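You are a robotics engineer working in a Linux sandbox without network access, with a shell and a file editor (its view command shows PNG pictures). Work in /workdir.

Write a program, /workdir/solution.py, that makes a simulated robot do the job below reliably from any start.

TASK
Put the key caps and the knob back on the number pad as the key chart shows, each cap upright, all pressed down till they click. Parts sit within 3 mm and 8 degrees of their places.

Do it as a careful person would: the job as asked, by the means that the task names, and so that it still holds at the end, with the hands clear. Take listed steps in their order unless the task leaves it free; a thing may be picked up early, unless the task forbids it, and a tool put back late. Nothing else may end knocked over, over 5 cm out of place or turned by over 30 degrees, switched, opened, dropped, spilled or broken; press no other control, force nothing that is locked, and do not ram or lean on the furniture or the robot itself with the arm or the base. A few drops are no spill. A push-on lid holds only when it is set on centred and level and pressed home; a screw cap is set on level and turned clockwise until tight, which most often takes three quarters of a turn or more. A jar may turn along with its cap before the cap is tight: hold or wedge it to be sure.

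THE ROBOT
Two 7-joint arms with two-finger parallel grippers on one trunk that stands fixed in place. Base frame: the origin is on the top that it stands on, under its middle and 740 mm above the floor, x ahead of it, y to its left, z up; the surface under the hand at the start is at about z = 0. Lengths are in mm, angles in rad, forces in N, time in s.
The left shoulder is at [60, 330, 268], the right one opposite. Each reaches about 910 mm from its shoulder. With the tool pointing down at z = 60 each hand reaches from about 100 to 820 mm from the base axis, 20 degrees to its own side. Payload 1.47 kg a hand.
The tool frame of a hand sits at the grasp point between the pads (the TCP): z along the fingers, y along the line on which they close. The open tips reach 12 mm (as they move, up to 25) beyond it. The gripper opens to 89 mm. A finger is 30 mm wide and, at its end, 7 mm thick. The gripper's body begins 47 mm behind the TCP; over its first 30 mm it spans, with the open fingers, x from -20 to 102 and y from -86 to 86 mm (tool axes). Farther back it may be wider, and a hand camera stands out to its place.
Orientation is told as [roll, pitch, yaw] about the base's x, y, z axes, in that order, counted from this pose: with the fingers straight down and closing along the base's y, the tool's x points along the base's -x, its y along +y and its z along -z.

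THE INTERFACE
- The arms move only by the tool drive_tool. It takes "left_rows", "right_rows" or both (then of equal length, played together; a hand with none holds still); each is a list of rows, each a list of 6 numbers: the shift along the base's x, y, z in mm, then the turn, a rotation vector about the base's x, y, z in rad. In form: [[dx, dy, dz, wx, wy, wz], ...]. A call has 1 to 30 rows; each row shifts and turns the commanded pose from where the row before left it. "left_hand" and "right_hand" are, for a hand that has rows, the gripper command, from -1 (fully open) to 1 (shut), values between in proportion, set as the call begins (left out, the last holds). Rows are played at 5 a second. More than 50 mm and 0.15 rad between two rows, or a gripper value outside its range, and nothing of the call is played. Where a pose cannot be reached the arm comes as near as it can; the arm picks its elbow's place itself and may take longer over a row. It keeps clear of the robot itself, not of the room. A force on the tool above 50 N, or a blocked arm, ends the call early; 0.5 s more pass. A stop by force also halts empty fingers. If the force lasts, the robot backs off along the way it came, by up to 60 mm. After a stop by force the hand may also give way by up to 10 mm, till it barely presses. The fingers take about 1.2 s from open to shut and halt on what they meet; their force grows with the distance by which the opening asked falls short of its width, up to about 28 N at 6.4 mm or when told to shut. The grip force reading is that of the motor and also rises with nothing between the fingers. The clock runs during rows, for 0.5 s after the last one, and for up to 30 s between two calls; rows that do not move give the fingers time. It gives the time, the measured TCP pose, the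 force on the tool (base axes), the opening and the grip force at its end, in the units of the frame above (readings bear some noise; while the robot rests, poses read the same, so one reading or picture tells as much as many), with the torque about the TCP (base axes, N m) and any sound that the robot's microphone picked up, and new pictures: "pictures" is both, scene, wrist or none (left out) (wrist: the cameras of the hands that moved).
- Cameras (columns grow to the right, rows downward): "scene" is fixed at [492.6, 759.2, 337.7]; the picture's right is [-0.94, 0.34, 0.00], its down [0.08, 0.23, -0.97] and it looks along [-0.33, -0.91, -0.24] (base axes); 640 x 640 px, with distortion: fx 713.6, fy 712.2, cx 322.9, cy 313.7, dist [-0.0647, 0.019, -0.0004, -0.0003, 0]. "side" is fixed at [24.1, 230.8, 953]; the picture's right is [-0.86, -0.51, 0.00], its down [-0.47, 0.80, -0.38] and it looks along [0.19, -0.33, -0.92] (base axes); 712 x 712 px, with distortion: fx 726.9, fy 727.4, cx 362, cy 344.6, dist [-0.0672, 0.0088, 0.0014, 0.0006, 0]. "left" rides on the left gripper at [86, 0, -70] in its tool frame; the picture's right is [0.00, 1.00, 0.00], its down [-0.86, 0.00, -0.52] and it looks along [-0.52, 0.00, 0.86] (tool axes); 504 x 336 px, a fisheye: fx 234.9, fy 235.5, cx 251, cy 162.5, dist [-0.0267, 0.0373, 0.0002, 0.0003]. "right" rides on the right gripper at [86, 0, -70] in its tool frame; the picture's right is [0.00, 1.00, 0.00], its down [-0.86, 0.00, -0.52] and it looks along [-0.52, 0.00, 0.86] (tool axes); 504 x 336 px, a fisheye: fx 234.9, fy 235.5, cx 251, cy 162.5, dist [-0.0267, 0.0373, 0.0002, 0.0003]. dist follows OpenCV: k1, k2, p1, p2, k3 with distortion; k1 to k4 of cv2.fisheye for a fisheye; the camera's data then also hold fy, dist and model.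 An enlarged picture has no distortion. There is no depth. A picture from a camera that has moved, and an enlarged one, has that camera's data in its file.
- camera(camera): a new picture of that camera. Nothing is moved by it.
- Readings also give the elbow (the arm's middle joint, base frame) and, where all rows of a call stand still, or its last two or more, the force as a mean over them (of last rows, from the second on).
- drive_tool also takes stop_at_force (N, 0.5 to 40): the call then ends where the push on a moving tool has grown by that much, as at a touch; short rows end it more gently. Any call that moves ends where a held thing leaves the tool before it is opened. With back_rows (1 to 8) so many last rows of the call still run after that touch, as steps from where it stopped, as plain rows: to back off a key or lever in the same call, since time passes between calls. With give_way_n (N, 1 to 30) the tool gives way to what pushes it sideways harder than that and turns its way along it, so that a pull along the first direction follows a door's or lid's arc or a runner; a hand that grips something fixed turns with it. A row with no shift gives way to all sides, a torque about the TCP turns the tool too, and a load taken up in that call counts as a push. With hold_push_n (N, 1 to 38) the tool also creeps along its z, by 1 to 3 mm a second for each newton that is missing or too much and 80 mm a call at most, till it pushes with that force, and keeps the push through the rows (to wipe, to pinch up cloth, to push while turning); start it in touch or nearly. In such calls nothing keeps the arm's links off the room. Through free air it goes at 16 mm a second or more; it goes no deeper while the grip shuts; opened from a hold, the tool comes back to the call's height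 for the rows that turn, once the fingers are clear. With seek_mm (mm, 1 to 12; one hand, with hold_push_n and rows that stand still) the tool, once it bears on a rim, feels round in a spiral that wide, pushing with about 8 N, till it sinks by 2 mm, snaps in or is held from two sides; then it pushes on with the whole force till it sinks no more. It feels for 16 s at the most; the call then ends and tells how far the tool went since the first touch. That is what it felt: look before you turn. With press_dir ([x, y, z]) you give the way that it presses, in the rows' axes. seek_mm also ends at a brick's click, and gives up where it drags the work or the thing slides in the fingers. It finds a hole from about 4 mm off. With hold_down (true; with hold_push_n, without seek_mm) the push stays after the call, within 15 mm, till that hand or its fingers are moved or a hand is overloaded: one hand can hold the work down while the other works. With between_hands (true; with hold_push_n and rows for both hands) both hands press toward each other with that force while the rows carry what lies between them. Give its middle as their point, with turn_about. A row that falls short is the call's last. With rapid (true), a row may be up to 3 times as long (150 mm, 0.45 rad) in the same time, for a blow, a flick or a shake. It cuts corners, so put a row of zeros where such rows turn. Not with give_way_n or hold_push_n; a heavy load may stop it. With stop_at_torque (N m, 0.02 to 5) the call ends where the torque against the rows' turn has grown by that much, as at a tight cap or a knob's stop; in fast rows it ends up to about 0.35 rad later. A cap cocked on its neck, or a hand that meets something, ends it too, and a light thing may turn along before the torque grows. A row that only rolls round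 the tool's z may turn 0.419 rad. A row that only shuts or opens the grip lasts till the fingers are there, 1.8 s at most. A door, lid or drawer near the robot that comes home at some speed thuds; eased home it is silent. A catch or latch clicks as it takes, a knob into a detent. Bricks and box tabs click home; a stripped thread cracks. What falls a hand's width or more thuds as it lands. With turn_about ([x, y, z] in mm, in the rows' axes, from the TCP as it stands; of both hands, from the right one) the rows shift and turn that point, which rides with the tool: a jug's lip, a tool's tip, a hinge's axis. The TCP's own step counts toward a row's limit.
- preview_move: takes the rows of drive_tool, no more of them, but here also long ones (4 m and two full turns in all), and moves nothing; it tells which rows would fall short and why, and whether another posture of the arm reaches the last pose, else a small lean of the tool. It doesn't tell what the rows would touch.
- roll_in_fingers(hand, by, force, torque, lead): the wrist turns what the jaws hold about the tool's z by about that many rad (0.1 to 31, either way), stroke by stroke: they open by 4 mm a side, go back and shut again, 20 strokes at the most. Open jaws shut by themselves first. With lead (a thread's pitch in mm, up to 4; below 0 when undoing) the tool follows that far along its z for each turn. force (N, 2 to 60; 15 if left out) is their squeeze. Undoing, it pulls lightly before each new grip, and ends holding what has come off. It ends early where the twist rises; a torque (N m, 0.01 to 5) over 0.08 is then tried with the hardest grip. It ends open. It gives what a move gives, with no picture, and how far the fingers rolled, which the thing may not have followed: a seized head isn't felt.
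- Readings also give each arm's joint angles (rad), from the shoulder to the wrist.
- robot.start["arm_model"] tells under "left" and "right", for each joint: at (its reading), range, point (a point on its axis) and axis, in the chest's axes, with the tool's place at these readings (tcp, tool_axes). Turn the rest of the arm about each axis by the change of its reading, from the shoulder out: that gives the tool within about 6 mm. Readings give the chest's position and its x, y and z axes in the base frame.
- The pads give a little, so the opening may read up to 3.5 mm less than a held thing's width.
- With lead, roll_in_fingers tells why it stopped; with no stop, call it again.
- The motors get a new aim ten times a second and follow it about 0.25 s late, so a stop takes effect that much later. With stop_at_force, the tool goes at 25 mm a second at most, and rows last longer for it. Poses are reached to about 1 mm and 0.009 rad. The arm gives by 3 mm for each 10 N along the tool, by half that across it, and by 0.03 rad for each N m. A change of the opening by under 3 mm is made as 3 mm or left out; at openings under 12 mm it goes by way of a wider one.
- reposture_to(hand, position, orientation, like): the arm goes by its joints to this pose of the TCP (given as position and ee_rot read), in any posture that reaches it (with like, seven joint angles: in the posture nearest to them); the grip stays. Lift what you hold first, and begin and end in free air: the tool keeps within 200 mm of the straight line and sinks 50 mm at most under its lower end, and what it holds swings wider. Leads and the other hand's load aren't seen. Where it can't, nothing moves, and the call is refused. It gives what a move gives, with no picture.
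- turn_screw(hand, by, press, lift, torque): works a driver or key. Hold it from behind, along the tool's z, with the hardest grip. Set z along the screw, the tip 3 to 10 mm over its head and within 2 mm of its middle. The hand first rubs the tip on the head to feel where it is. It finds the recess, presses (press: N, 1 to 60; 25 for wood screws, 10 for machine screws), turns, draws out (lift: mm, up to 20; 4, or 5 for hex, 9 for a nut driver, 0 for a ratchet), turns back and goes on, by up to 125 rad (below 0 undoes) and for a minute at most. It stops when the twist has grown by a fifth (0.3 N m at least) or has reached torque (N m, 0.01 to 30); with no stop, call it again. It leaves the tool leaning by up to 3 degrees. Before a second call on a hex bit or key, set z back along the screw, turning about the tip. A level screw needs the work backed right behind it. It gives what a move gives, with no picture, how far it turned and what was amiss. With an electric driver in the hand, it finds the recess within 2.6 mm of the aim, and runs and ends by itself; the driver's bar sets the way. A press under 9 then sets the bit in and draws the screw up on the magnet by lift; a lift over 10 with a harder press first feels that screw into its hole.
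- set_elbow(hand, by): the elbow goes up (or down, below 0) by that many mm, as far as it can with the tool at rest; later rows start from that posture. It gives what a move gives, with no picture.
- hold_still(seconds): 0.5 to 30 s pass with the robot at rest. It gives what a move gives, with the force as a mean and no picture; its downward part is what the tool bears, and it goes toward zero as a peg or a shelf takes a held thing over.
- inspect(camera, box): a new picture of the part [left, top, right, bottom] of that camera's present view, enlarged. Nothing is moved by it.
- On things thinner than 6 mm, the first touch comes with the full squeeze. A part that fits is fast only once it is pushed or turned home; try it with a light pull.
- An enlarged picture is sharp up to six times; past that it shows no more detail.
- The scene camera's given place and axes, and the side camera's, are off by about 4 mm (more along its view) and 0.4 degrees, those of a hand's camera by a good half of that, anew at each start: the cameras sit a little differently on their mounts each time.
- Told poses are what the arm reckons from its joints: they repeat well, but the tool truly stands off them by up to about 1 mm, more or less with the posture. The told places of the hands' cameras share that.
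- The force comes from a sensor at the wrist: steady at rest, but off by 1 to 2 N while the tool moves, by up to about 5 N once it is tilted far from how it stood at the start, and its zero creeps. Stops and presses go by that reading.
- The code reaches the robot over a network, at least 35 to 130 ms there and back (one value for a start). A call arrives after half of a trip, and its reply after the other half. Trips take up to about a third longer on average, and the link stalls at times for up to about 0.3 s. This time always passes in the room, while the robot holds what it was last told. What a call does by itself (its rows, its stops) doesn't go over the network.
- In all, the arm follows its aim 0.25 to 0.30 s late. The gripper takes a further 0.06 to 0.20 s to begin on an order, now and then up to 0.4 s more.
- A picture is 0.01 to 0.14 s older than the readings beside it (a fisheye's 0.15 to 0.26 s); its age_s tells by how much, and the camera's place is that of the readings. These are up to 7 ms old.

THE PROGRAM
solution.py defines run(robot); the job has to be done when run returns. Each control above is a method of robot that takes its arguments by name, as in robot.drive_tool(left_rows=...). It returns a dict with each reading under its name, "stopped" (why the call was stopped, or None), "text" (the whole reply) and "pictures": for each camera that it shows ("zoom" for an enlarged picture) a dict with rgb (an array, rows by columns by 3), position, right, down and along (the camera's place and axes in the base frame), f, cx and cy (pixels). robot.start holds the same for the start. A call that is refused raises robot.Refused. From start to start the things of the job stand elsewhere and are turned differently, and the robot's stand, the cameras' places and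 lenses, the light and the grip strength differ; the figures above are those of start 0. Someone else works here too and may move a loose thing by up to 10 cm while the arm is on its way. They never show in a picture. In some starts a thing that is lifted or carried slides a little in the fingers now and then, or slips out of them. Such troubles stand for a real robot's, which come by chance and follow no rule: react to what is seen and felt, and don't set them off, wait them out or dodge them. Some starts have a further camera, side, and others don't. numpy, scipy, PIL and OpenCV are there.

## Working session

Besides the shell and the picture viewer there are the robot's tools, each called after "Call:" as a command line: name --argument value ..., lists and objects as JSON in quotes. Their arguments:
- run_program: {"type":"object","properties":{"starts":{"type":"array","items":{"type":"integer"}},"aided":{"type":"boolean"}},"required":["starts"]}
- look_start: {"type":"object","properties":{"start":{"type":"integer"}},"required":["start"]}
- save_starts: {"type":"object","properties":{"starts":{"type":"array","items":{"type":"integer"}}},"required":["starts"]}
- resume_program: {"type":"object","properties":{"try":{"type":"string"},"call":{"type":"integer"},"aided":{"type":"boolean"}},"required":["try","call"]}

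Start 0 reads:
clock: 0.0
left_position: [434.4, 160.6, 256.9]
left_ee_rot: [0.0, 0.0, 0.0]
left_force: [0.0, 0.0, 0.0]
left_torque: [0.0, 0.0, 0.0]
left_finger_gap: 88.7
left_finger_force: 0.0
left_joint angles: [0.686, -0.22, -0.239, 2.183, -0.058, 1.173, -2.669]
left_elbow: [57.0, 349.0, 565.0]
right_position: [429.6, -171.9, 283.7]
right_ee_rot: [-0.002, 0.0, 0.0]
right_force: [0.0, 0.0, 0.0]
right_torque: [0.0, 0.0, 0.0]
right_finger_gap: 88.7
right_finger_force: 0.0
right_joint angles: [1.438, -0.433, -0.874, 2.135, -0.34, 1.311, -2.438]
right_elbow: [87.9, -427.1, 548.0]
chest position: [-0.2, -0.1, 268.1]
chest axes: [[1.0, 0.0004, 0.0], [-0.0004, 1.0, 0.0], [0.0, 0.0, 1.0]]
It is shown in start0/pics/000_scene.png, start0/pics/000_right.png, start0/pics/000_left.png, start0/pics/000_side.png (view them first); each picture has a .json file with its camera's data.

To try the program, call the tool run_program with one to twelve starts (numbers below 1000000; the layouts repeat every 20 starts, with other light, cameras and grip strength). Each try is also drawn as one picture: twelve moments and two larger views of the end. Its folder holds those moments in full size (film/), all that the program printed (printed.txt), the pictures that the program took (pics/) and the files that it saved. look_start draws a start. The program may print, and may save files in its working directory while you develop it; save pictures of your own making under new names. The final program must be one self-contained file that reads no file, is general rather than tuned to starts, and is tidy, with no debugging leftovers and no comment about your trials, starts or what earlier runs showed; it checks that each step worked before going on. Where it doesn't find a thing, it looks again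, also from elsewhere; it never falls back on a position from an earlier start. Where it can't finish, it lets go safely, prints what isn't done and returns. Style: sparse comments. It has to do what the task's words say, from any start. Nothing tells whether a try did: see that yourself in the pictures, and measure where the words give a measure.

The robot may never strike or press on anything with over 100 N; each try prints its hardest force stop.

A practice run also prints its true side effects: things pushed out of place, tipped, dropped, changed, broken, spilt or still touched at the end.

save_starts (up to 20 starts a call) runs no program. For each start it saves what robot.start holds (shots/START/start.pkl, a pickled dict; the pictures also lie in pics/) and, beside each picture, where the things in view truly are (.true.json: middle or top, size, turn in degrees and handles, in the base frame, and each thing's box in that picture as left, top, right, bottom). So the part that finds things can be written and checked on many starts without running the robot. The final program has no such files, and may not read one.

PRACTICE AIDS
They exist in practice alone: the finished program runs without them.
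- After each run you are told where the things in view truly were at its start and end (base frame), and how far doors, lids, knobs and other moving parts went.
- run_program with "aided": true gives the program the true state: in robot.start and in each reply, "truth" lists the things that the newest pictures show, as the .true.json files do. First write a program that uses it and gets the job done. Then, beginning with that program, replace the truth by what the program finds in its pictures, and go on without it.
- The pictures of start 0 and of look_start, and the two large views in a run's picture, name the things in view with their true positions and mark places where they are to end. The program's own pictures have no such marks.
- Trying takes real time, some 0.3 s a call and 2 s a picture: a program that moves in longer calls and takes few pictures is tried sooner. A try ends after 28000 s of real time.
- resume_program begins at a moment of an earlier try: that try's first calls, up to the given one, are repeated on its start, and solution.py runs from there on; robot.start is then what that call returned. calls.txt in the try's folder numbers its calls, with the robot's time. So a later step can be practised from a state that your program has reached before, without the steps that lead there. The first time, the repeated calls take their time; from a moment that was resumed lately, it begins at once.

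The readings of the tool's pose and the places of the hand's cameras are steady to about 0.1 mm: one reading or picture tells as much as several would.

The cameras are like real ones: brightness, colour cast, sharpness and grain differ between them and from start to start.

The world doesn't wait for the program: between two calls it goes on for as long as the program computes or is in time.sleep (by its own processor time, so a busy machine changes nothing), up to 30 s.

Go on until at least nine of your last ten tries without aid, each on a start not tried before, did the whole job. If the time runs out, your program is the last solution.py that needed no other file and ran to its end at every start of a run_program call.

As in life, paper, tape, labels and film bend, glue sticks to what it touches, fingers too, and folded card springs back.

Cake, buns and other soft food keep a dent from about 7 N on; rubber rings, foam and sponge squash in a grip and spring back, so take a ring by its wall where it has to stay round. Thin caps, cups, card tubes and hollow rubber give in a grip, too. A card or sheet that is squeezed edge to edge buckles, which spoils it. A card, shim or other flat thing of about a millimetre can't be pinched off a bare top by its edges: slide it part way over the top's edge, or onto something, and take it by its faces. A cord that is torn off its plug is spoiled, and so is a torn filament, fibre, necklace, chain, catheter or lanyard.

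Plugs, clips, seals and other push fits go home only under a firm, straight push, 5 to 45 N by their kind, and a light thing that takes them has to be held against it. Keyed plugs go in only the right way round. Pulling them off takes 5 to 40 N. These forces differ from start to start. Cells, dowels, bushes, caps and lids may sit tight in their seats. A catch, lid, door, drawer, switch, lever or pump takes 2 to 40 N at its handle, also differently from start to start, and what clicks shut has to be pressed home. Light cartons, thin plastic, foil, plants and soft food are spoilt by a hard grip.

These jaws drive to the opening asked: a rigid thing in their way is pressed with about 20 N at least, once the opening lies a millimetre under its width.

```bash
cd /workdir; ls -laR . | head -50; for f in start0/pics/*.json; do echo $f; cat $f; echo; done; nproc; free -g; python3 -c "import cv2, numpy, scipy; print(cv2.__version__, numpy.__version__, scipy.__version__)"; pip list 2>/dev/null
```

```text
.:
total 16
drwxr-xr-x  4 agent agent 4096 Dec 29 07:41 .
drwxr-xr-x 22 root  root  4096 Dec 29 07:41 ..
drwxr-xr-x  2 agent agent 4096 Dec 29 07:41 pics
drwxr-xr-x  3 agent agent 4096 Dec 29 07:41 start0

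./pics:
total 8
drwxr-xr-x 2 agent agent 4096 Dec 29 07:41 .
drwxr-xr-x 4 agent agent 4096 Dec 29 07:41 ..

./start0:
total 12
drwxr-xr-x 3 agent agent 4096 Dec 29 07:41 .
drwxr-xr-x 4 agent agent 4096 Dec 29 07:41 ..
drwxr-xr-x 2 agent agent 4096 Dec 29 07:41 pics

./start0/pics:
total 1720
drwxr-xr-x 2 agent agent   4096 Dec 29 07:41 .
drwxr-xr-x 3 agent agent   4096 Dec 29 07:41 ..
-rw-r--r-- 1 agent agent    267 Jan  1  1970 000_left.json
-rw-r--r-- 1 agent agent 283485 Jan  1  1970 000_left.png
-rw-r--r-- 1 agent agent    270 Jan  1  1970 000_right.json
-rw-r--r-- 1 agent agent 218555 Jan  1  1970 000_right.png
-rw-r--r-- 1 agent agent    273 Jan  1  1970 000_scene.json
-rw-r--r-- 1 agent agent 602717 Jan  1  1970 000_scene.png
-rw-r--r-- 1 agent agent    271 Jan  1  1970 000_side.json
-rw-r--r-- 1 agent agent 619423 Jan  1  1970 000_side.png
start0/pics/000_left.json
{"position": [349.1, 160.6, 328.1], "right": [-0.0002, 1.0, 0.0014], "down": [0.8548, -0.0005, 0.519], "along": [0.519, 0.0013, -0.8548], "f": 234.9, "cx": 251.0, "cy": 162.5, "fy": 235.5, "dist": [-0.0267, 0.0373, 0.0002, 0.0003], "model": "fisheye", "age_s": 0.179}
start0/pics/000_right.json
{"position": [344.0, -170.7, 353.7], "right": [-0.0007, 1.0, -0.0007], "down": [0.8545, 0.001, 0.5195], "along": [0.5195, -0.0003, -0.8545], "f": 234.9, "cx": 251.0, "cy": 162.5, "fy": 235.5, "dist": [-0.0267, 0.0373, 0.0002, 0.0003], "model": "fisheye", "age_s": 0.197}
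start0/pics/000_scene.json
{"position": [492.6, 759.2, 337.7], "right": [-0.9393, 0.3432, 0.0], "down": [0.0832, 0.2277, -0.9702], "along": [-0.333, -0.9112, -0.2424], "f": 713.6, "cx": 322.9, "cy": 313.7, "fy": 712.2, "dist": [-0.0647, 0.019, -0.0004, -0.0003, 0], "model": "radial", "age_s": 0.098}
start0/pics/000_side.json
{"position": [24.1, 230.8, 953.0], "right": [-0.862, -0.5069, 0.0], "down": [-0.468, 0.7958, -0.3843], "along": [0.1948, -0.3312, -0.9232], "f": 726.9, "cx": 362.0, "cy": 344.6, "fy": 727.4, "dist": [-0.0672, 0.0088, 0.0014, 0.0006, 0], "model": "radial", "age_s": 0.073}
2
               total        used        free      shared  buff/cache   available
Mem:               3           0           3           0           0           3
Swap:              0           0           0
4.12.0 2.3.5 1.16.1
```

View /workdir/start0/pics/000_scene.png

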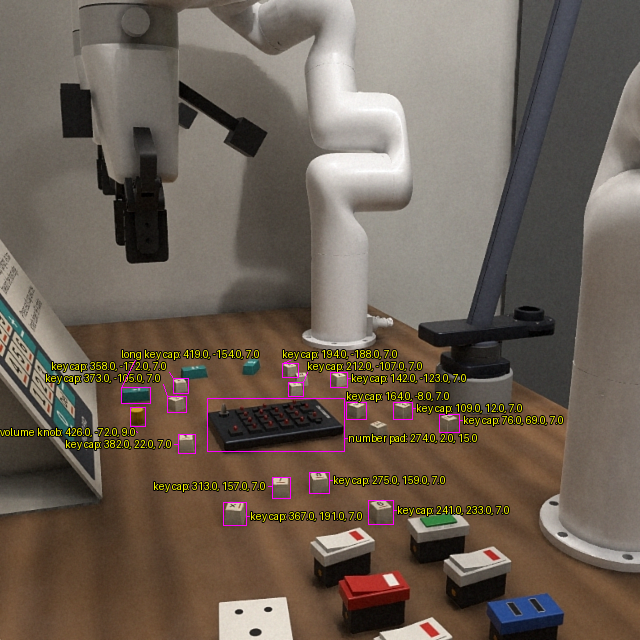

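View /workdir/start0/pics/000_right.png

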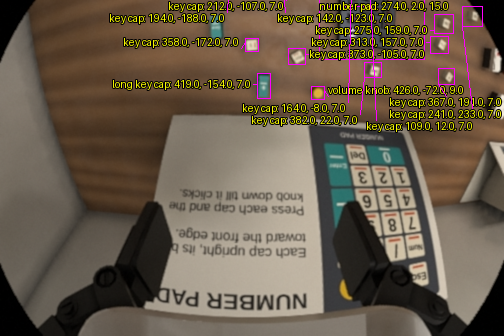

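View /workdir/start0/pics/000_left.png

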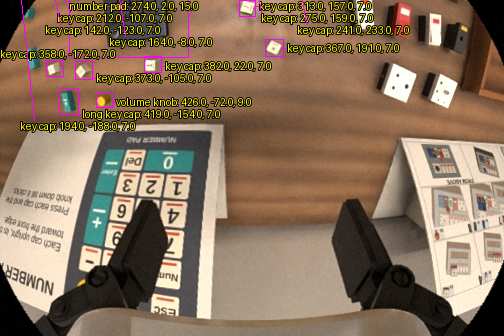

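View /workdir/start0/pics/000_side.png

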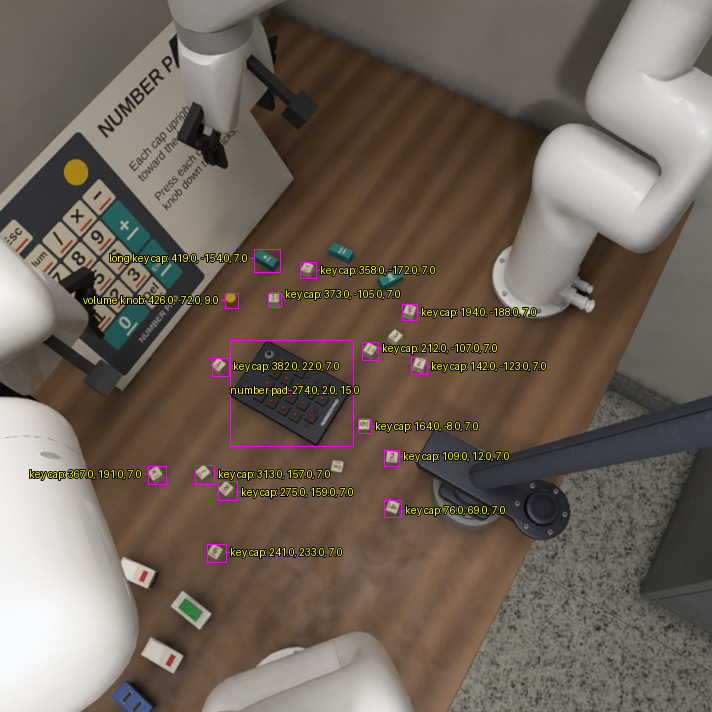

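Call:
save_starts --starts '[0,1,2,3,4,5,6,7,8,9,10,11,12,13,14,15,16,17,18,19]'

```text
shots/0: start.pkl, pics/000_scene.true.json, pics/000_right.true.json, pics/000_left.true.json, pics/000_side.true.json
shots/1: start.pkl, pics/000_scene.true.json, pics/000_right.true.json, pics/000_left.true.json, pics/000_side.true.json
shots/2: start.pkl, pics/000_scene.true.json, pics/000_right.true.json, pics/000_left.true.json, pics/000_side.true.json
shots/3: start.pkl, pics/000_scene.true.json, pics/000_right.true.json, pics/000_left.true.json, pics/000_side.true.json
shots/4: start.pkl, pics/000_scene.true.json, pics/000_right.true.json, pics/000_left.true.json, pics/000_side.true.json
shots/5: start.pkl, pics/000_scene.true.json, pics/000_right.true.json, pics/000_left.true.json, pics/000_side.true.json
shots/6: start.pkl, pics/000_scene.true.json, pics/000_right.true.json, pics/000_left.true.json, pics/000_side.true.json
shots/7: start.pkl, pics/000_scene.true.json, pics/000_right.true.json, pics/000_left.true.json, pics/000_side.true.json
shots/8: start.pkl, pics/000_scene.true.json, pics/000_right.true.json, pics/000_left.true.json, pics/000_side.true.json
shots/9: start.pkl, pics/000_scene.true.json, pics/000_right.true.json, pics/000_left.true.json, pics/000_side.true.json
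shots/10: start.pkl, pics/000_scene.true.json, pics/000_right.true.json, pics/000_left.true.json, pics/000_side.true.json
shots/11: start.pkl, pics/000_scene.true.json, pics/000_right.true.json, pics/000_left.true.json, pics/000_side.true.json
shots/12: start.pkl, pics/000_scene.true.json, pics/000_right.true.json, pics/000_left.true.json, pics/000_side.true.json
shots/13: start.pkl, pics/000_scene.true.json, pics/000_right.true.json, pics/000_left.true.json, pics/000_side.true.json
shots/14: start.pkl, pics/000_scene.true.json, pics/000_right.true.json, pics/000_left.true.json, pics/000_side.true.json
shots/15: start.pkl, pics/000_scene.true.json, pics/000_right.true.json, pics/000_left.true.json, pics/000_side.true.json
shots/16: start.pkl, pics/000_scene.true.json, pics/000_right.true.json, pics/000_left.true.json, pics/000_side.true.json
shots/17: start.pkl, pics/000_scene.true.json, pics/000_right.true.json, pics/000_left.true.json, pics/000_side.true.json
shots/18: start.pkl, pics/000_scene.true.json, pics/000_right.true.json, pics/000_left.true.json, pics/000_side.true.json
shots/19: start.pkl, pics/000_scene.true.json, pics/000_right.true.json, pics/000_left.true.json, pics/000_side.true.json
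```

```bash
cd /workdir; ls shots/0 shots/0/pics; cat shots/0/pics/000_side.true.json | python3 -c "
import json,sys
d=json.load(sys.stdin)
print(type(d))
for t in (d if isinstance(d,list) else d.items()): print(t)
"; python3 -c "
import pickle
d=pickle.load(open('shots/0/start.pkl','rb'))
for k,v in d.items():
    if k=='pictures':
        for c,p in v.items(): print(c,{a:(b if a!='rgb' else b.shape) for a,b in p.items()})
    else: print(k,repr(v))
"
```

```text
shots/0:
pics
start.pkl

shots/0/pics:
000_left.json
000_left.png
000_left.true.json
000_right.json
000_right.png
000_right.true.json
000_scene.json
000_scene.png
000_scene.true.json
000_side.json
000_side.png
000_side.true.json
<class 'dict'>
('time_s', 0.0)
('things', [{'name': 'number pad', 'centre': [274.0, 2.0, 15.0], 'size': [96.0, 142.0, 29.0], 'yaw': -90.0, 'tilt': 0, 'foot_top_z': [0.0, 29.0], 'box': [230, 340, 353, 446]}, {'name': 'volume knob', 'centre': [426.0, -72.0, 9.0], 'size': [16.0, 16.0, 18.0], 'yaw': 124.0, 'tilt': 0, 'foot_top_z': [0.0, 18.0], 'box': [225, 293, 238, 308]}, {'name': 'key cap', 'centre': [373.0, -105.0, 7.0], 'size': [18.0, 18.0, 14.0], 'yaw': -57.0, 'tilt': 0, 'foot_top_z': [0.0, 14.0], 'box': [268, 293, 281, 307]}, {'name': 'key cap', 'centre': [212.0, -107.0, 7.0], 'size': [18.0, 18.0, 14.0], 'yaw': -91.0, 'tilt': 0, 'foot_top_z': [0.0, 14.0], 'box': [362, 342, 378, 360]}, {'name': 'key cap', 'centre': [313.0, 157.0, 7.0], 'size': [18.0, 18.0, 14.0], 'yaw': 164.0, 'tilt': 0, 'foot_top_z': [0.0, 14.0], 'box': [195, 465, 214, 484]}, {'name': 'key cap', 'centre': [367.0, 191.0, 7.0], 'size': [18.0, 18.0, 14.0], 'yaw': -114.0, 'tilt': 0, 'foot_top_z': [0.0, 14.0], 'box': [148, 466, 166, 484]}, {'name': 'key cap', 'centre': [358.0, -172.0, 7.0], 'size': [18.0, 18.0, 14.0], 'yaw':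 -174.0, 'tilt': 0, 'foot_top_z': [0.0, 14.0], 'box': [300, 262, 316, 278]}, {'name': 'key cap', 'centre': [142.0, -123.0, 7.0], 'size': [18.0, 18.0, 14.0], 'yaw': 11.0, 'tilt': 0, 'foot_top_z': [0.0, 14.0], 'box': [411, 357, 427, 374]}, {'name': 'key cap', 'centre': [275.0, 159.0, 7.0], 'size': [18.0, 18.0, 14.0], 'yaw': 172.0, 'tilt': 0, 'foot_top_z': [0.0, 14.0], 'box': [218, 481, 237, 500]}, {'name': 'key cap', 'centre': [164.0, -8.0, 7.0], 'size': [18.0, 18.0, 14.0], 'yaw': -62.0, 'tilt': 0, 'foot_top_z': [0.0, 14.0], 'box': [358, 419, 371, 433]}, {'name': 'long key cap', 'centre': [419.0, -154.0, 7.0], 'size': [18.0, 37.0, 14.0], 'yaw': -93.0, 'tilt': 0, 'foot_top_z': [0.0, 14.0], 'box': [254, 249, 280, 272]}, {'name': 'key cap', 'centre': [76.0, 69.0, 7.0], 'size': [18.0, 18.0, 14.0], 'yaw': 100.0, 'tilt': 0, 'foot_top_z': [0.0, 14.0], 'box': [384, 500, 401, 517]}, {'name': 'key cap', 'centre': [194.0, -188.0, 7.0], 'size': [18.0, 18.0, 14.0], 'yaw': 11.0, 'tilt': 0, 'foot_top_z': [0.0, 14.0], 'box': [402, 304, 417, 320]}, {'name': 'key cap', 'centre': [241.0, 233.0, 7.0], 'size': [18.0, 18.0, 14.0], 'yaw': -177.0, 'tilt': 0, 'foot_top_z': [0.0, 14.0], 'box': [207, 544, 226, 562]}, {'name': 'key cap', 'centre': [382.0, 22.0, 7.0], 'size': [18.0, 18.0, 14.0], 'yaw': 172.0, 'tilt': 0, 'foot_top_z': [0.0, 14.0], 'box': [212, 358, 229, 376]}, {'name': 'key cap', 'centre': [109.0, 12.0, 7.0], 'size': [18.0, 18.0, 14.0], 'yaw': -156.0, 'tilt': 0, 'foot_top_z': [0.0, 14.0], 'box': [384, 450, 399, 466]}])
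stopped None
text 'clock: 0.0\nleft_position: [434.4, 160.6, 256.9]\nleft_ee_rot: [0.0, 0.0, 0.0]\nleft_force: [0.0, 0.0, 0.0]\nleft_torque: [0.0, 0.0, 0.0]\nleft_finger_gap: 88.7\nleft_finger_force: 0.0\nleft_joint angles: [0.686, -0.22, -0.239, 2.183, -0.058, 1.173, -2.669]\nleft_elbow: [57.0, 349.0, 565.0]\nright_position: [429.6, -171.9, 283.7]\nright_ee_rot: [-0.002, 0.0, 0.0]\nright_force: [0.0, 0.0, 0.0]\nright_torque: [0.0, 0.0, 0.0]\nright_finger_gap: 88.7\nright_finger_force: 0.0\nright_joint angles: [1.438, -0.433, -0.874, 2.135, -0.34, 1.311, -2.438]\nright_elbow: [87.9, -427.1, 548.0]\nchest position: [-0.2, -0.1, 268.1]\nchest axes: [[1.0, 0.0004, 0.0], [-0.0004, 1.0, 0.0], [0.0, 0.0, 1.0]]'
clock 0.0
left_position [434.4, 160.6, 256.9]
left_ee_rot [0.0, 0.0, 0.0]
left_force [0.0, 0.0, 0.0]
left_torque [0.0, 0.0, 0.0]
left_finger_gap 88.7
left_finger_force 0.0
left_joint angles [0.686, -0.22, -0.239, 2.183, -0.058, 1.173, -2.669]
left_elbow [57.0, 349.0, 565.0]
right_position [429.6, -171.9, 283.7]
right_ee_rot [-0.002, 0.0, 0.0]
right_force [0.0, 0.0, 0.0]
right_torque [0.0, 0.0, 0.0]
right_finger_gap 88.7
right_finger_force 0.0
right_joint angles [1.438, -0.433, -0.874, 2.135, -0.34, 1.311, -2.438]
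right_elbow [87.9, -427.1, 548.0]
chest position [-0.2, -0.1, 268.1]
chest axes [[1.0, 0.0004, 0.0], [-0.0004, 1.0, 0.0], [0.0, 0.0, 1.0]]
scene {'position': array([492.6, 759.2, 337.7]), 'right': array([-0.9393,  0.3432,  0.    ]), 'down': array([ 0.0832,  0.2277, -0.9702]), 'along': array([-0.333 , -0.9112, -0.2424]), 'f': 713.6, 'cx': 322.9, 'cy': 313.7, 'fy': 712.2, 'dist': array([-0.0647,  0.019 , -0.0004, -0.0003,  0.    ]), 'model': 'radial', 'age_s': 0.098, 'rgb': (640, 640, 3)}
right {'position': array([ 344. , -170.7,  353.7]), 'right': array([-7.e-04,  1.e+00, -7.e-04]), 'down': array([0.8545, 0.001 , 0.5195]), 'along': array([ 5.195e-01, -3.000e-04, -8.545e-01]), 'f': 234.9, 'cx': 251.0, 'cy': 162.5, 'fy': 235.5, 'dist': array([-0.0267,  0.0373,  0.0002,  0.0003]), 'model': 'fisheye', 'age_s': 0.197, 'rgb': (336, 504, 3)}
left {'position': array([349.1, 160.6, 328.1]), 'right': array([-2.0e-04,  1.0e+00,  1.4e-03]), 'down': array([ 8.548e-01, -5.000e-04,  5.190e-01]), 'along': array([ 0.519 ,  0.0013, -0.8548]), 'f': 234.9, 'cx': 251.0, 'cy': 162.5, 'fy': 235.5, 'dist': array([-0.0267,  0.0373,  0.0002,  0.0003]), 'model': 'fisheye', 'age_s': 0.179, 'rgb': (336, 504, 3)}
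side {'position': array([ 24.1, 230.8, 953. ]), 'right': array([-0.862 , -0.5069,  0.    ]), 'down': array([-0.468 ,  0.7958, -0.3843]), 'along': array([ 0.1948, -0.3312, -0.9232]), 'f': 726.9, 'cx': 362.0, 'cy': 344.6, 'fy': 727.4, 'dist': array([-0.0672,  0.0088,  0.0014,  0.0006,  0.    ]), 'model': 'radial', 'age_s': 0.073, 'rgb': (712, 712, 3)}
arm_model {'left': {'at': [0.68522, -0.21974, -0.23946, 2.18288, -0.05672, 1.17321, -2.66861], 'range': [[-3.05433, 3.05433], [-2.02458, 2.05949], [-3.05433, 3.05433], [-0.05236, 3.15905], [-3.05433, 3.05433], [-1.65806, 3.10669], [-3.05433, 3.05433]], 'point': [[60.0, 330.0, 0.0], [60.0, 330.0, 0.0], [10.5, 370.4, 286.0], [57.0, 348.6, 297.1], [366.7, 194.9, 235.8], [366.7, 194.9, 235.8], [434.4, 160.4, 138.7]], 'axis': [[0.0, 0.0, -1.0], [0.6328, 0.7743, 0.0], [0.1688, -0.138, -0.9759], [0.4355, 0.8987, -0.0517], [-0.8207, 0.42, 0.3874], [0.4558, 0.8901, 0.0006], [-0.0001, -0.0006, 1.0]], 'slides': [False, False, False, False, False, False, False], 'tcp': [434.4, 160.4, -11.0], 'tool_axes': [[-1.0, 0.0003, -0.0001], [0.0003, 1.0, 0.0006], [0.0001, 0.0006, -1.0]]}, 'right': {'at': [1.43867, -0.43267, -0.87493, 2.13401, -0.34104, 1.31127, -2.43875], 'range': [[-3.05433, 3.05433], [-2.02458, 2.05949], [-3.05433, 3.05433], [-0.05236, 3.15905], [-3.05433, 3.05433], [-1.65806, 3.10669], [-3.05433, 3.05433]], 'point': [[60.0, -330.0, 0.0], [60.0, -330.0, 0.0], [43.8, -451.8, 266.0], [87.8, -426.8, 280.1], [371.4, -220.5, 262.6], [371.4, -220.5, 262.6], [429.5, -171.6, 165.6]], 'axis': [[0.0, 0.0, 1.0], [-0.9913, 0.1317, 0.0], [-0.0552, -0.4156, 0.9079], [-0.5437, 0.7751, 0.3218], [0.7376, 0.6242, -0.2574], [-0.6463, 0.7631, -0.0014], [0.0004, -0.0016, -1.0]], 'slides': [False, False, False, False, False, False, False], 'tcp': [429.5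, -171.8, 15.8], 'tool_axes': [[-1.0, 0.0001, -0.0003], [0.0001, 1.0, -0.0016], [0.0004, -0.0016, -1.0]]}}
```

View /workdir/shots/0/pics/000_side.png

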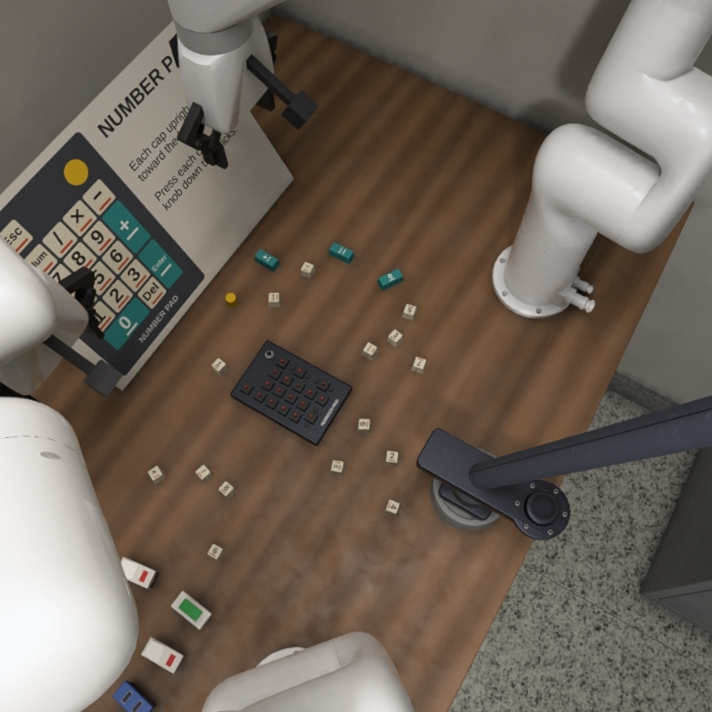

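```bash
cd /workdir; mkdir -p tmp; cat > tools_montage.py <<'E'
import cv2, numpy as np
def montage(ims, cols, out=None, scale=1.0, labels=None):
    ims=[cv2.resize(i,None,fx=scale,fy=scale,interpolation=cv2.INTER_AREA if scale<1 else cv2.INTER_CUBIC) if scale!=1 else i.copy() for i in ims]
    h=max(i.shape[0] for i in ims); w=max(i.shape[1] for i in ims)
    rows=(len(ims)+cols-1)//cols
    M=np.zeros((rows*h,cols*w,3),np.uint8)
    for k,i in enumerate(ims):
        if i.ndim==2: i=cv2.cvtColor(i,cv2.COLOR_GRAY2BGR)
        if labels: cv2.putText(i,str(labels[k]),(3,14),0,0.5,(0,255,255),1)
        M[(k//cols)*h:(k//cols)*h+i.shape[0],(k%cols)*w:(k%cols)*w+i.shape[1]]=i
    if out: cv2.imwrite(out,M)
    return M
E
python3 -c "
from tools_montage import *
for a in range(0,20,4):
    montage([cv2.imread(f'shots/{s}/pics/000_side.png') for s in range(a,a+4)],2,f'tmp/side{a}.png',labels=list(range(a,a+4)))
import json,pickle
for s in range(20):
    d=pickle.load(open(f'shots/{s}/start.pkl','rb'))
    th={}
    for c in ['side','scene','left','right']:
        for t in json.load(open(f'shots/{s}/pics/000_{c}.true.json'))['things']:
            th[(t['name'],tuple(t['centre']))]=t
    print(s,d['left_position'],d['right_position'],d['left_ee_rot'],d['pictures']['scene']['position'],d['pictures']['side']['position'],d['chest position'], d['arm_model']['left']['point'][0])
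    from collections import Counter
    print('   ',Counter(k[0] for k in th))
    for k,t in th.items():
        if 'cap' not in k[0] or t['tilt']!=0: print('   ',t)
"
```

```text
0 [434.4, 160.6, 256.9] [429.6, -171.9, 283.7] [0.0, 0.0, 0.0] [492.6 759.2 337.7] [ 24.1 230.8 953. ] [-0.2, -0.1, 268.1] [60.0, 330.0, 0.0]
    Counter({'key cap': 13, 'number pad': 1, 'volume knob': 1, 'long key cap': 1})
    {'name': 'number pad', 'centre': [274.0, 2.0, 15.0], 'size': [96.0, 142.0, 29.0], 'yaw': -90.0, 'tilt': 0, 'foot_top_z': [0.0, 29.0], 'box': [319, -53, 424, 59]}
    {'name': 'volume knob', 'centre': [426.0, -72.0, 9.0], 'size': [16.0, 16.0, 18.0], 'yaw': 124.0, 'tilt': 0, 'foot_top_z': [0.0, 18.0], 'box': [311, 86, 324, 99]}
1 [476.4, 416.9, 273.9] [462.9, 3.5, 328.0] [-0.002, 0.001, 0.002] [ 62.9 883.9 482.2] [-189.6 -263.6  797.4] [0.1, 0.0, 268.2] [60.0, 330.0, 0.0]
    Counter({'key cap': 13, 'number pad': 1, 'volume knob': 1, 'long key cap': 1})
    {'name': 'number pad', 'centre': [302.0, 87.0, 15.0], 'size': [96.0, 142.0, 29.0], 'yaw': -104.0, 'tilt': 0, 'foot_top_z': [0.0, 29.0], 'box': [261, -56, 359, 46]}
    {'name': 'volume knob', 'centre': [487.0, -78.0, 9.0], 'size': [16.0, 16.0, 18.0], 'yaw': 27.0, 'tilt': 0, 'foot_top_z': [0.0, 18.0], 'box': [197, 94, 208, 105]}
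2 [427.3, 177.8, 282.5] [436.9, -152.8, 268.0] [0.0, 0.0, 0.0] [ 99.6 748.  446.9] [ 295.   792.6 1025.7] [-0.1, -0.0, 268.0] [60.0, 330.0, 0.0]
    Counter({'key cap': 13, 'number pad': 1, 'volume knob': 1, 'long key cap': 1})
    {'name': 'number pad', 'centre': [313.0, -14.0, 15.0], 'size': [96.0, 142.0, 29.0], 'yaw': -82.0, 'tilt': 0, 'foot_top_z': [0.0, 29.0], 'box': [307, -40, 402, 78]}
    {'name': 'volume knob', 'centre': [491.0, -23.0, 9.0], 'size': [16.0, 16.0, 18.0], 'yaw': 127.0, 'tilt': 0, 'foot_top_z': [0.0, 18.0], 'box': [326, 126, 339, 140]}
3 [357.2, 160.0, 346.0] [426.8, -179.4, 264.1] [0.0, 0.0, 0.0] [457.4 705.6 397.4] [-77.  276.8 805.6] [-0.1, -0.1, 268.0] [60.0, 330.0, 0.0]
    Counter({'key cap': 13, 'number pad': 1, 'volume knob': 1, 'long key cap': 1})
    {'name': 'number pad', 'centre': [355.0, 4.0, 15.0], 'size': [96.0, 142.0, 29.0], 'yaw': -101.0, 'tilt': 0, 'foot_top_z': [0.0, 29.0], 'box': [321, -6, 427, 112]}
    {'name': 'volume knob', 'centre': [443.0, -158.0, 9.0], 'size': [16.0, 16.0, 18.0], 'yaw': 94.0, 'tilt': 0, 'foot_top_z': [0.0, 18.0], 'box': [260, 99, 271, 114]}
4 [418.0, 198.4, 288.2] [406.3, -221.5, 296.5] [0.0, 0.0, 0.0] [488.7 735.2 380.5] [-111.5 -436.5  817.4] [-0.1, 0.1, 267.9] [60.0, 330.0, 0.0]
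    Counter({'key cap': 13, 'number pad': 1, 'volume knob': 1, 'long key cap': 1})
    {'name': 'number pad', 'centre': [272.0, -16.0, 15.0], 'size': [96.0, 142.0, 29.0], 'yaw': -85.0, 'tilt': 0, 'foot_top_z': [0.0, 29.0], 'box': [335, -37, 430, 74]}
    {'name': 'volume knob', 'centre': [382.0, -13.0, 9.0], 'size': [16.0, 16.0, 18.0], 'yaw': -168.0, 'tilt': 0, 'foot_top_z': [0.0, 18.0], 'box': [369, 78, 383, 91]}
5 [433.3, 360.8, 243.1] [462.7, -12.8, 314.3] [0.0, -0.002, -0.002] [132.1 840.2 427.7] [ 69.2  18.7 968.1] [0.2, -0.0, 267.9] [60.0, 330.0, 0.0]
    Counter({'key cap': 13, 'number pad': 1, 'volume knob': 1, 'long key cap': 1})
    {'name': 'number pad', 'centre': [274.0, 91.0, 15.0], 'size': [96.0, 142.0, 29.0], 'yaw': -110.0, 'tilt': 0, 'foot_top_z': [0.0, 29.0], 'box': [270, -74, 384, 39]}
    {'name': 'volume knob', 'centre': [387.0, -75.0, 9.0], 'size': [16.0, 16.0, 18.0], 'yaw': -166.0, 'tilt': 0, 'foot_top_z': [0.0, 18.0], 'box': [206, 39, 218, 50]}
6 [471.5, 249.9, 241.5] [425.1, -184.0, 309.4] [0.004, -0.002, -0.004] [189.8 760.  360.3] [-180.2  621.6 1041.2] [0.0, 0.1, 267.8] [60.0, 330.0, 0.0]
    Counter({'key cap': 13, 'number pad': 1, 'volume knob': 1, 'long key cap': 1})
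    {'name': 'number pad', 'centre': [302.0, 6.0, 15.0], 'size': [96.0, 142.0, 29.0], 'yaw': -95.0, 'tilt': 0, 'foot_top_z': [0.0, 29.0], 'box': [321, -30, 420, 76]}
    {'name': 'volume knob', 'centre': [442.0, -149.0, 9.0], 'size': [16.0, 16.0, 18.0], 'yaw': -162.0, 'tilt': 0, 'foot_top_z': [0.0, 18.0], 'box': [268, 91, 278, 104]}
7 [430.0, 170.9, 275.9] [426.1, -180.9, 269.5] [0.0, 0.0, 0.002] [163.2 807.3 458.2] [-108.5   89.7  972.1] [-0.0, 0.1, 268.0] [60.0, 330.0, 0.0]
    Counter({'key cap': 13, 'number pad': 1, 'volume knob': 1, 'long key cap': 1})
    {'name': 'number pad', 'centre': [344.0, -20.0, 15.0], 'size': [96.0, 142.0, 29.0], 'yaw': -79.0, 'tilt': 0, 'foot_top_z': [0.0, 29.0], 'box': [320, -16, 406, 101]}
    {'name': 'volume knob', 'centre': [436.0, -184.0, 9.0], 'size': [16.0, 16.0, 18.0], 'yaw': -162.0, 'tilt': 0, 'foot_top_z': [0.0, 18.0], 'box': [242, 92, 253, 105]}
8 [425.9, 181.3, 293.5] [353.8, -168.2, 329.3] [0.001, 0.0, 0.0] [-97.6  -9.2 786.5] [331.3 547.3 733.8] [-0.1, 0.1, 268.1] [60.0, 330.0, 0.0]
    Counter({'key cap': 13, 'number pad': 1, 'volume knob': 1, 'long key cap': 1})
    {'name': 'number pad', 'centre': [336.0, 6.0, 15.0], 'size': [96.0, 142.0, 29.0], 'yaw': -95.0, 'tilt': 0, 'foot_top_z': [0.0, 29.0], 'box': [310, 35, 387, 123]}
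    {'name': 'volume knob', 'centre': [338.0, -119.0, 9.0], 'size': [16.0, 16.0, 18.0], 'yaw': 88.0, 'tilt': 0, 'foot_top_z': [0.0, 18.0], 'box': [274, 72, 285, 82]}
9 [433.2, 162.7, 249.8] [351.9, -172.2, 335.0] [0.0, 0.0, 0.0] [339.5 732.4 503.1] [-39.2  -1.2 960.1] [-0.0, -0.2, 268.0] [60.0, 330.0, 0.0]
    Counter({'key cap': 13, 'number pad': 1, 'volume knob': 1, 'long key cap': 1})
    {'name': 'number pad', 'centre': [340.0, -22.0, 15.0], 'size': [96.0, 142.0, 29.0], 'yaw': -75.0, 'tilt': 0, 'foot_top_z': [0.0, 29.0], 'box': [300, 34, 363, 127]}
    {'name': 'volume knob', 'centre': [427.0, -184.0, 9.0], 'size': [16.0, 16.0, 18.0], 'yaw': 159.0, 'tilt': 0, 'foot_top_z': [0.0, 18.0], 'box': [238, 120, 247, 131]}
10 [362.6, 147.5, 319.5] [437.5, -253.4, 293.7] [0.0, 0.0, 0.004] [127.5 703.6 336.7] [508.8 852.3 784.9] [-0.0, 0.2, 268.0] [60.0, 330.0, 0.0]
    Counter({'key cap': 13, 'number pad': 1, 'volume knob': 1, 'long key cap': 1})
    {'name': 'number pad', 'centre': [225.0, -50.0, 15.0], 'size': [96.0, 142.0, 29.0], 'yaw': -94.0, 'tilt': 0, 'foot_top_z': [0.0, 29.0], 'box': [327, -84, 447, 35]}
    {'name': 'volume knob', 'centre': [343.0, -151.0, 9.0], 'size': [16.0, 16.0, 18.0], 'yaw': 71.0, 'tilt': 0, 'foot_top_z': [0.0, 18.0], 'box': [313, 28, 327, 40]}
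11 [561.4, 63.4, 264.0] [377.3, -267.1, 306.6] [0.0, 0.0, 0.002] [339.3 733.4 314.8] [-44.7 308.8 813.2] [-0.0, 0.1, 268.0] [60.0, 330.0, 0.0]
    Counter({'key cap': 13, 'number pad': 1, 'volume knob': 1, 'long key cap': 1})
    {'name': 'number pad', 'centre': [277.0, -80.0, 15.0], 'size': [96.0, 142.0, 29.0], 'yaw': -81.0, 'tilt': 0, 'foot_top_z': [0.0, 29.0], 'box': [327, -16, 408, 87]}
    {'name': 'volume knob', 'centre': [395.0, -136.0, 9.0], 'size': [16.0, 16.0, 18.0], 'yaw': -142.0, 'tilt': 0, 'foot_top_z': [0.0, 18.0], 'box': [321, 95, 334, 108]}
12 [433.4, 162.0, 296.1] [428.5, -176.6, 261.9] [0.0, 0.0, 0.0] [507.  629.4 410.6] [-68.4 -37.7 907.3] [0.0, 0.1, 268.0] [60.0, 330.0, 0.0]
    Counter({'key cap': 13, 'number pad': 1, 'volume knob': 1, 'long key cap': 1})
    {'name': 'number pad', 'centre': [289.0, -24.0, 15.0], 'size': [96.0, 142.0, 29.0], 'yaw': -98.0, 'tilt': 0, 'foot_top_z': [0.0, 29.0], 'box': [306, -57, 427, 71]}
    {'name': 'volume knob', 'centre': [343.0, -125.0, 9.0], 'size': [16.0, 16.0, 18.0], 'yaw': 108.0, 'tilt': 0, 'foot_top_z': [0.0, 18.0], 'box': [283, 29, 297, 41]}
13 [449.0, 112.5, 247.7] [413.6, -294.0, 249.2] [0.0, 0.0, 0.002] [293.4 715.9 386. ] [-33.2 -87.2 962.3] [-0.1, 0.0, 268.3] [60.0, 330.0, 0.0]
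    Counter({'key cap': 13, 'number pad': 1, 'volume knob': 1, 'long key cap': 1})
    {'name': 'number pad', 'centre': [344.0, -56.0, 15.0], 'size': [96.0, 142.0, 29.0], 'yaw': -110.0, 'tilt': 0, 'foot_top_z': [0.0, 29.0], 'box': [351, -5, 461, 123]}
    {'name': 'volume knob', 'centre': [410.0, -191.0, 9.0], 'size': [16.0, 16.0, 18.0], 'yaw': 82.0, 'tilt': 0, 'foot_top_z': [0.0, 18.0], 'box': [317, 92, 332, 106]}
14 [363.2, 146.8, 333.2] [362.3, -149.2, 323.8] [0.0, 0.002, 0.002] [336.5 726.6 425.9] [-148.1 -353.8  808.5] [0.2, -0.1, 268.1] [60.0, 330.0, 0.0]
    Counter({'key cap': 13, 'number pad': 1, 'volume knob': 1, 'long key cap': 1})
    {'name': 'number pad', 'centre': [325.0, -15.0, 15.0], 'size': [96.0, 142.0, 29.0], 'yaw': -97.0, 'tilt': 0, 'foot_top_z': [0.0, 29.0], 'box': [290, 19, 374, 114]}
    {'name': 'volume knob', 'centre': [380.0, -176.0, 9.0], 'size': [16.0, 16.0, 18.0], 'yaw': 85.0, 'tilt': 0, 'foot_top_z': [0.0, 18.0], 'box': [227, 91, 237, 103]}
15 [363.7, 286.2, 348.6] [446.0, -123.5, 253.7] [-0.002, 0.0, 0.0] [293.4 867.  394.1] [ 89.5 938.4 975.4] [-0.2, 0.1, 267.9] [60.0, 330.0, 0.0]
    Counter({'key cap': 13, 'number pad': 1, 'volume knob': 1, 'long key cap': 1})
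    {'name': 'number pad', 'centre': [336.0, 47.0, 15.0], 'size': [96.0, 142.0, 29.0], 'yaw': -104.0, 'tilt': 0, 'foot_top_z': [0.0, 29.0], 'box': [314, -37, 434, 94]}
    {'name': 'volume knob', 'centre': [393.0, -80.0, 9.0], 'size': [16.0, 16.0, 18.0], 'yaw': 66.0, 'tilt': 0, 'foot_top_z': [0.0, 18.0], 'box': [277, 54, 290, 66]}
16 [445.9, 125.3, 262.6] [420.5, -193.1, 251.6] [0.0, 0.0, 0.002] [ 94.3 792.  302.8] [-117.  -404.1  808.1] [0.0, -0.1, 268.1] [60.0, 330.0, 0.0]
    Counter({'key cap': 13, 'number pad': 1, 'volume knob': 1, 'long key cap': 1})
    {'name': 'number pad', 'centre': [272.0, -19.0, 15.0], 'size': [96.0, 142.0, 29.0], 'yaw': -95.0, 'tilt': 0, 'foot_top_z': [0.0, 29.0], 'box': [321, -58, 443, 72]}
    {'name': 'volume knob', 'centre': [379.0, -24.0, 9.0], 'size': [16.0, 16.0, 18.0], 'yaw': 74.0, 'tilt': 0, 'foot_top_z': [0.0, 18.0], 'box': [361, 72, 378, 86]}
17 [411.4, 210.6, 304.8] [355.2, -164.8, 340.9] [0.0, 0.001, -0.002] [179.2 764.4 311.9] [ 62.9 101.5 958. ] [0.2, 0.0, 268.1] [60.0, 330.0, 0.0]
    Counter({'key cap': 13, 'number pad': 1, 'volume knob': 1, 'long key cap': 1})
    {'name': 'number pad', 'centre': [293.0, -4.0, 15.0], 'size': [96.0, 142.0, 29.0], 'yaw': -115.0, 'tilt': 0, 'foot_top_z': [0.0, 29.0], 'box': [295, 3, 390, 105]}
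    {'name': 'volume knob', 'centre': [401.0, -143.0, 9.0], 'size': [16.0, 16.0, 18.0], 'yaw': 78.0, 'tilt': 0, 'foot_top_z': [0.0, 18.0], 'box': [258, 104, 267, 116]}
18 [450.7, 105.2, 263.1] [494.5, -427.1, 244.9] [0.0, 0.0, 0.002] [260.2 615.6 357.4] [ 56.3  57.8 912.8] [-0.1, 0.2, 268.1] [60.0, 330.0, 0.0]
    Counter({'key cap': 13, 'number pad': 1, 'volume knob': 1, 'long key cap': 1})
    {'name': 'number pad', 'centre': [323.0, -114.0, 15.0], 'size': [96.0, 142.0, 29.0], 'yaw': -74.0, 'tilt': 0, 'foot_top_z': [0.0, 29.0], 'box': [394, -66, 509, 80]}
    {'name': 'volume knob', 'centre': [339.0, -295.0, 9.0], 'size': [16.0, 16.0, 18.0], 'yaw': 73.0, 'tilt': 0, 'foot_top_z': [0.0, 18.0], 'box': [343, -18, 365, 0]}
19 [364.8, 284.5, 348.9] [476.8, -133.3, 286.5] [0.0, 0.0, 0.0] [261.9 783.4 317.6] [580.6 388.3 789. ] [-0.0, -0.0, 268.0] [60.0, 330.0, 0.0]
    Counter({'key cap': 13, 'number pad': 1, 'volume knob': 1, 'long key cap': 1})
    {'name': 'number pad', 'centre': [324.0, 43.0, 15.0], 'size': [96.0, 142.0, 29.0], 'yaw': -94.0, 'tilt': 0, 'foot_top_z': [0.0, 29.0], 'box': [317, -54, 427, 62]}
    {'name': 'volume knob', 'centre': [410.0, -90.0, 9.0], 'size': [16.0, 16.0, 18.0], 'yaw': 70.0, 'tilt': 0, 'foot_top_z': [0.0, 18.0], 'box': [275, 43, 287, 54]}
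```

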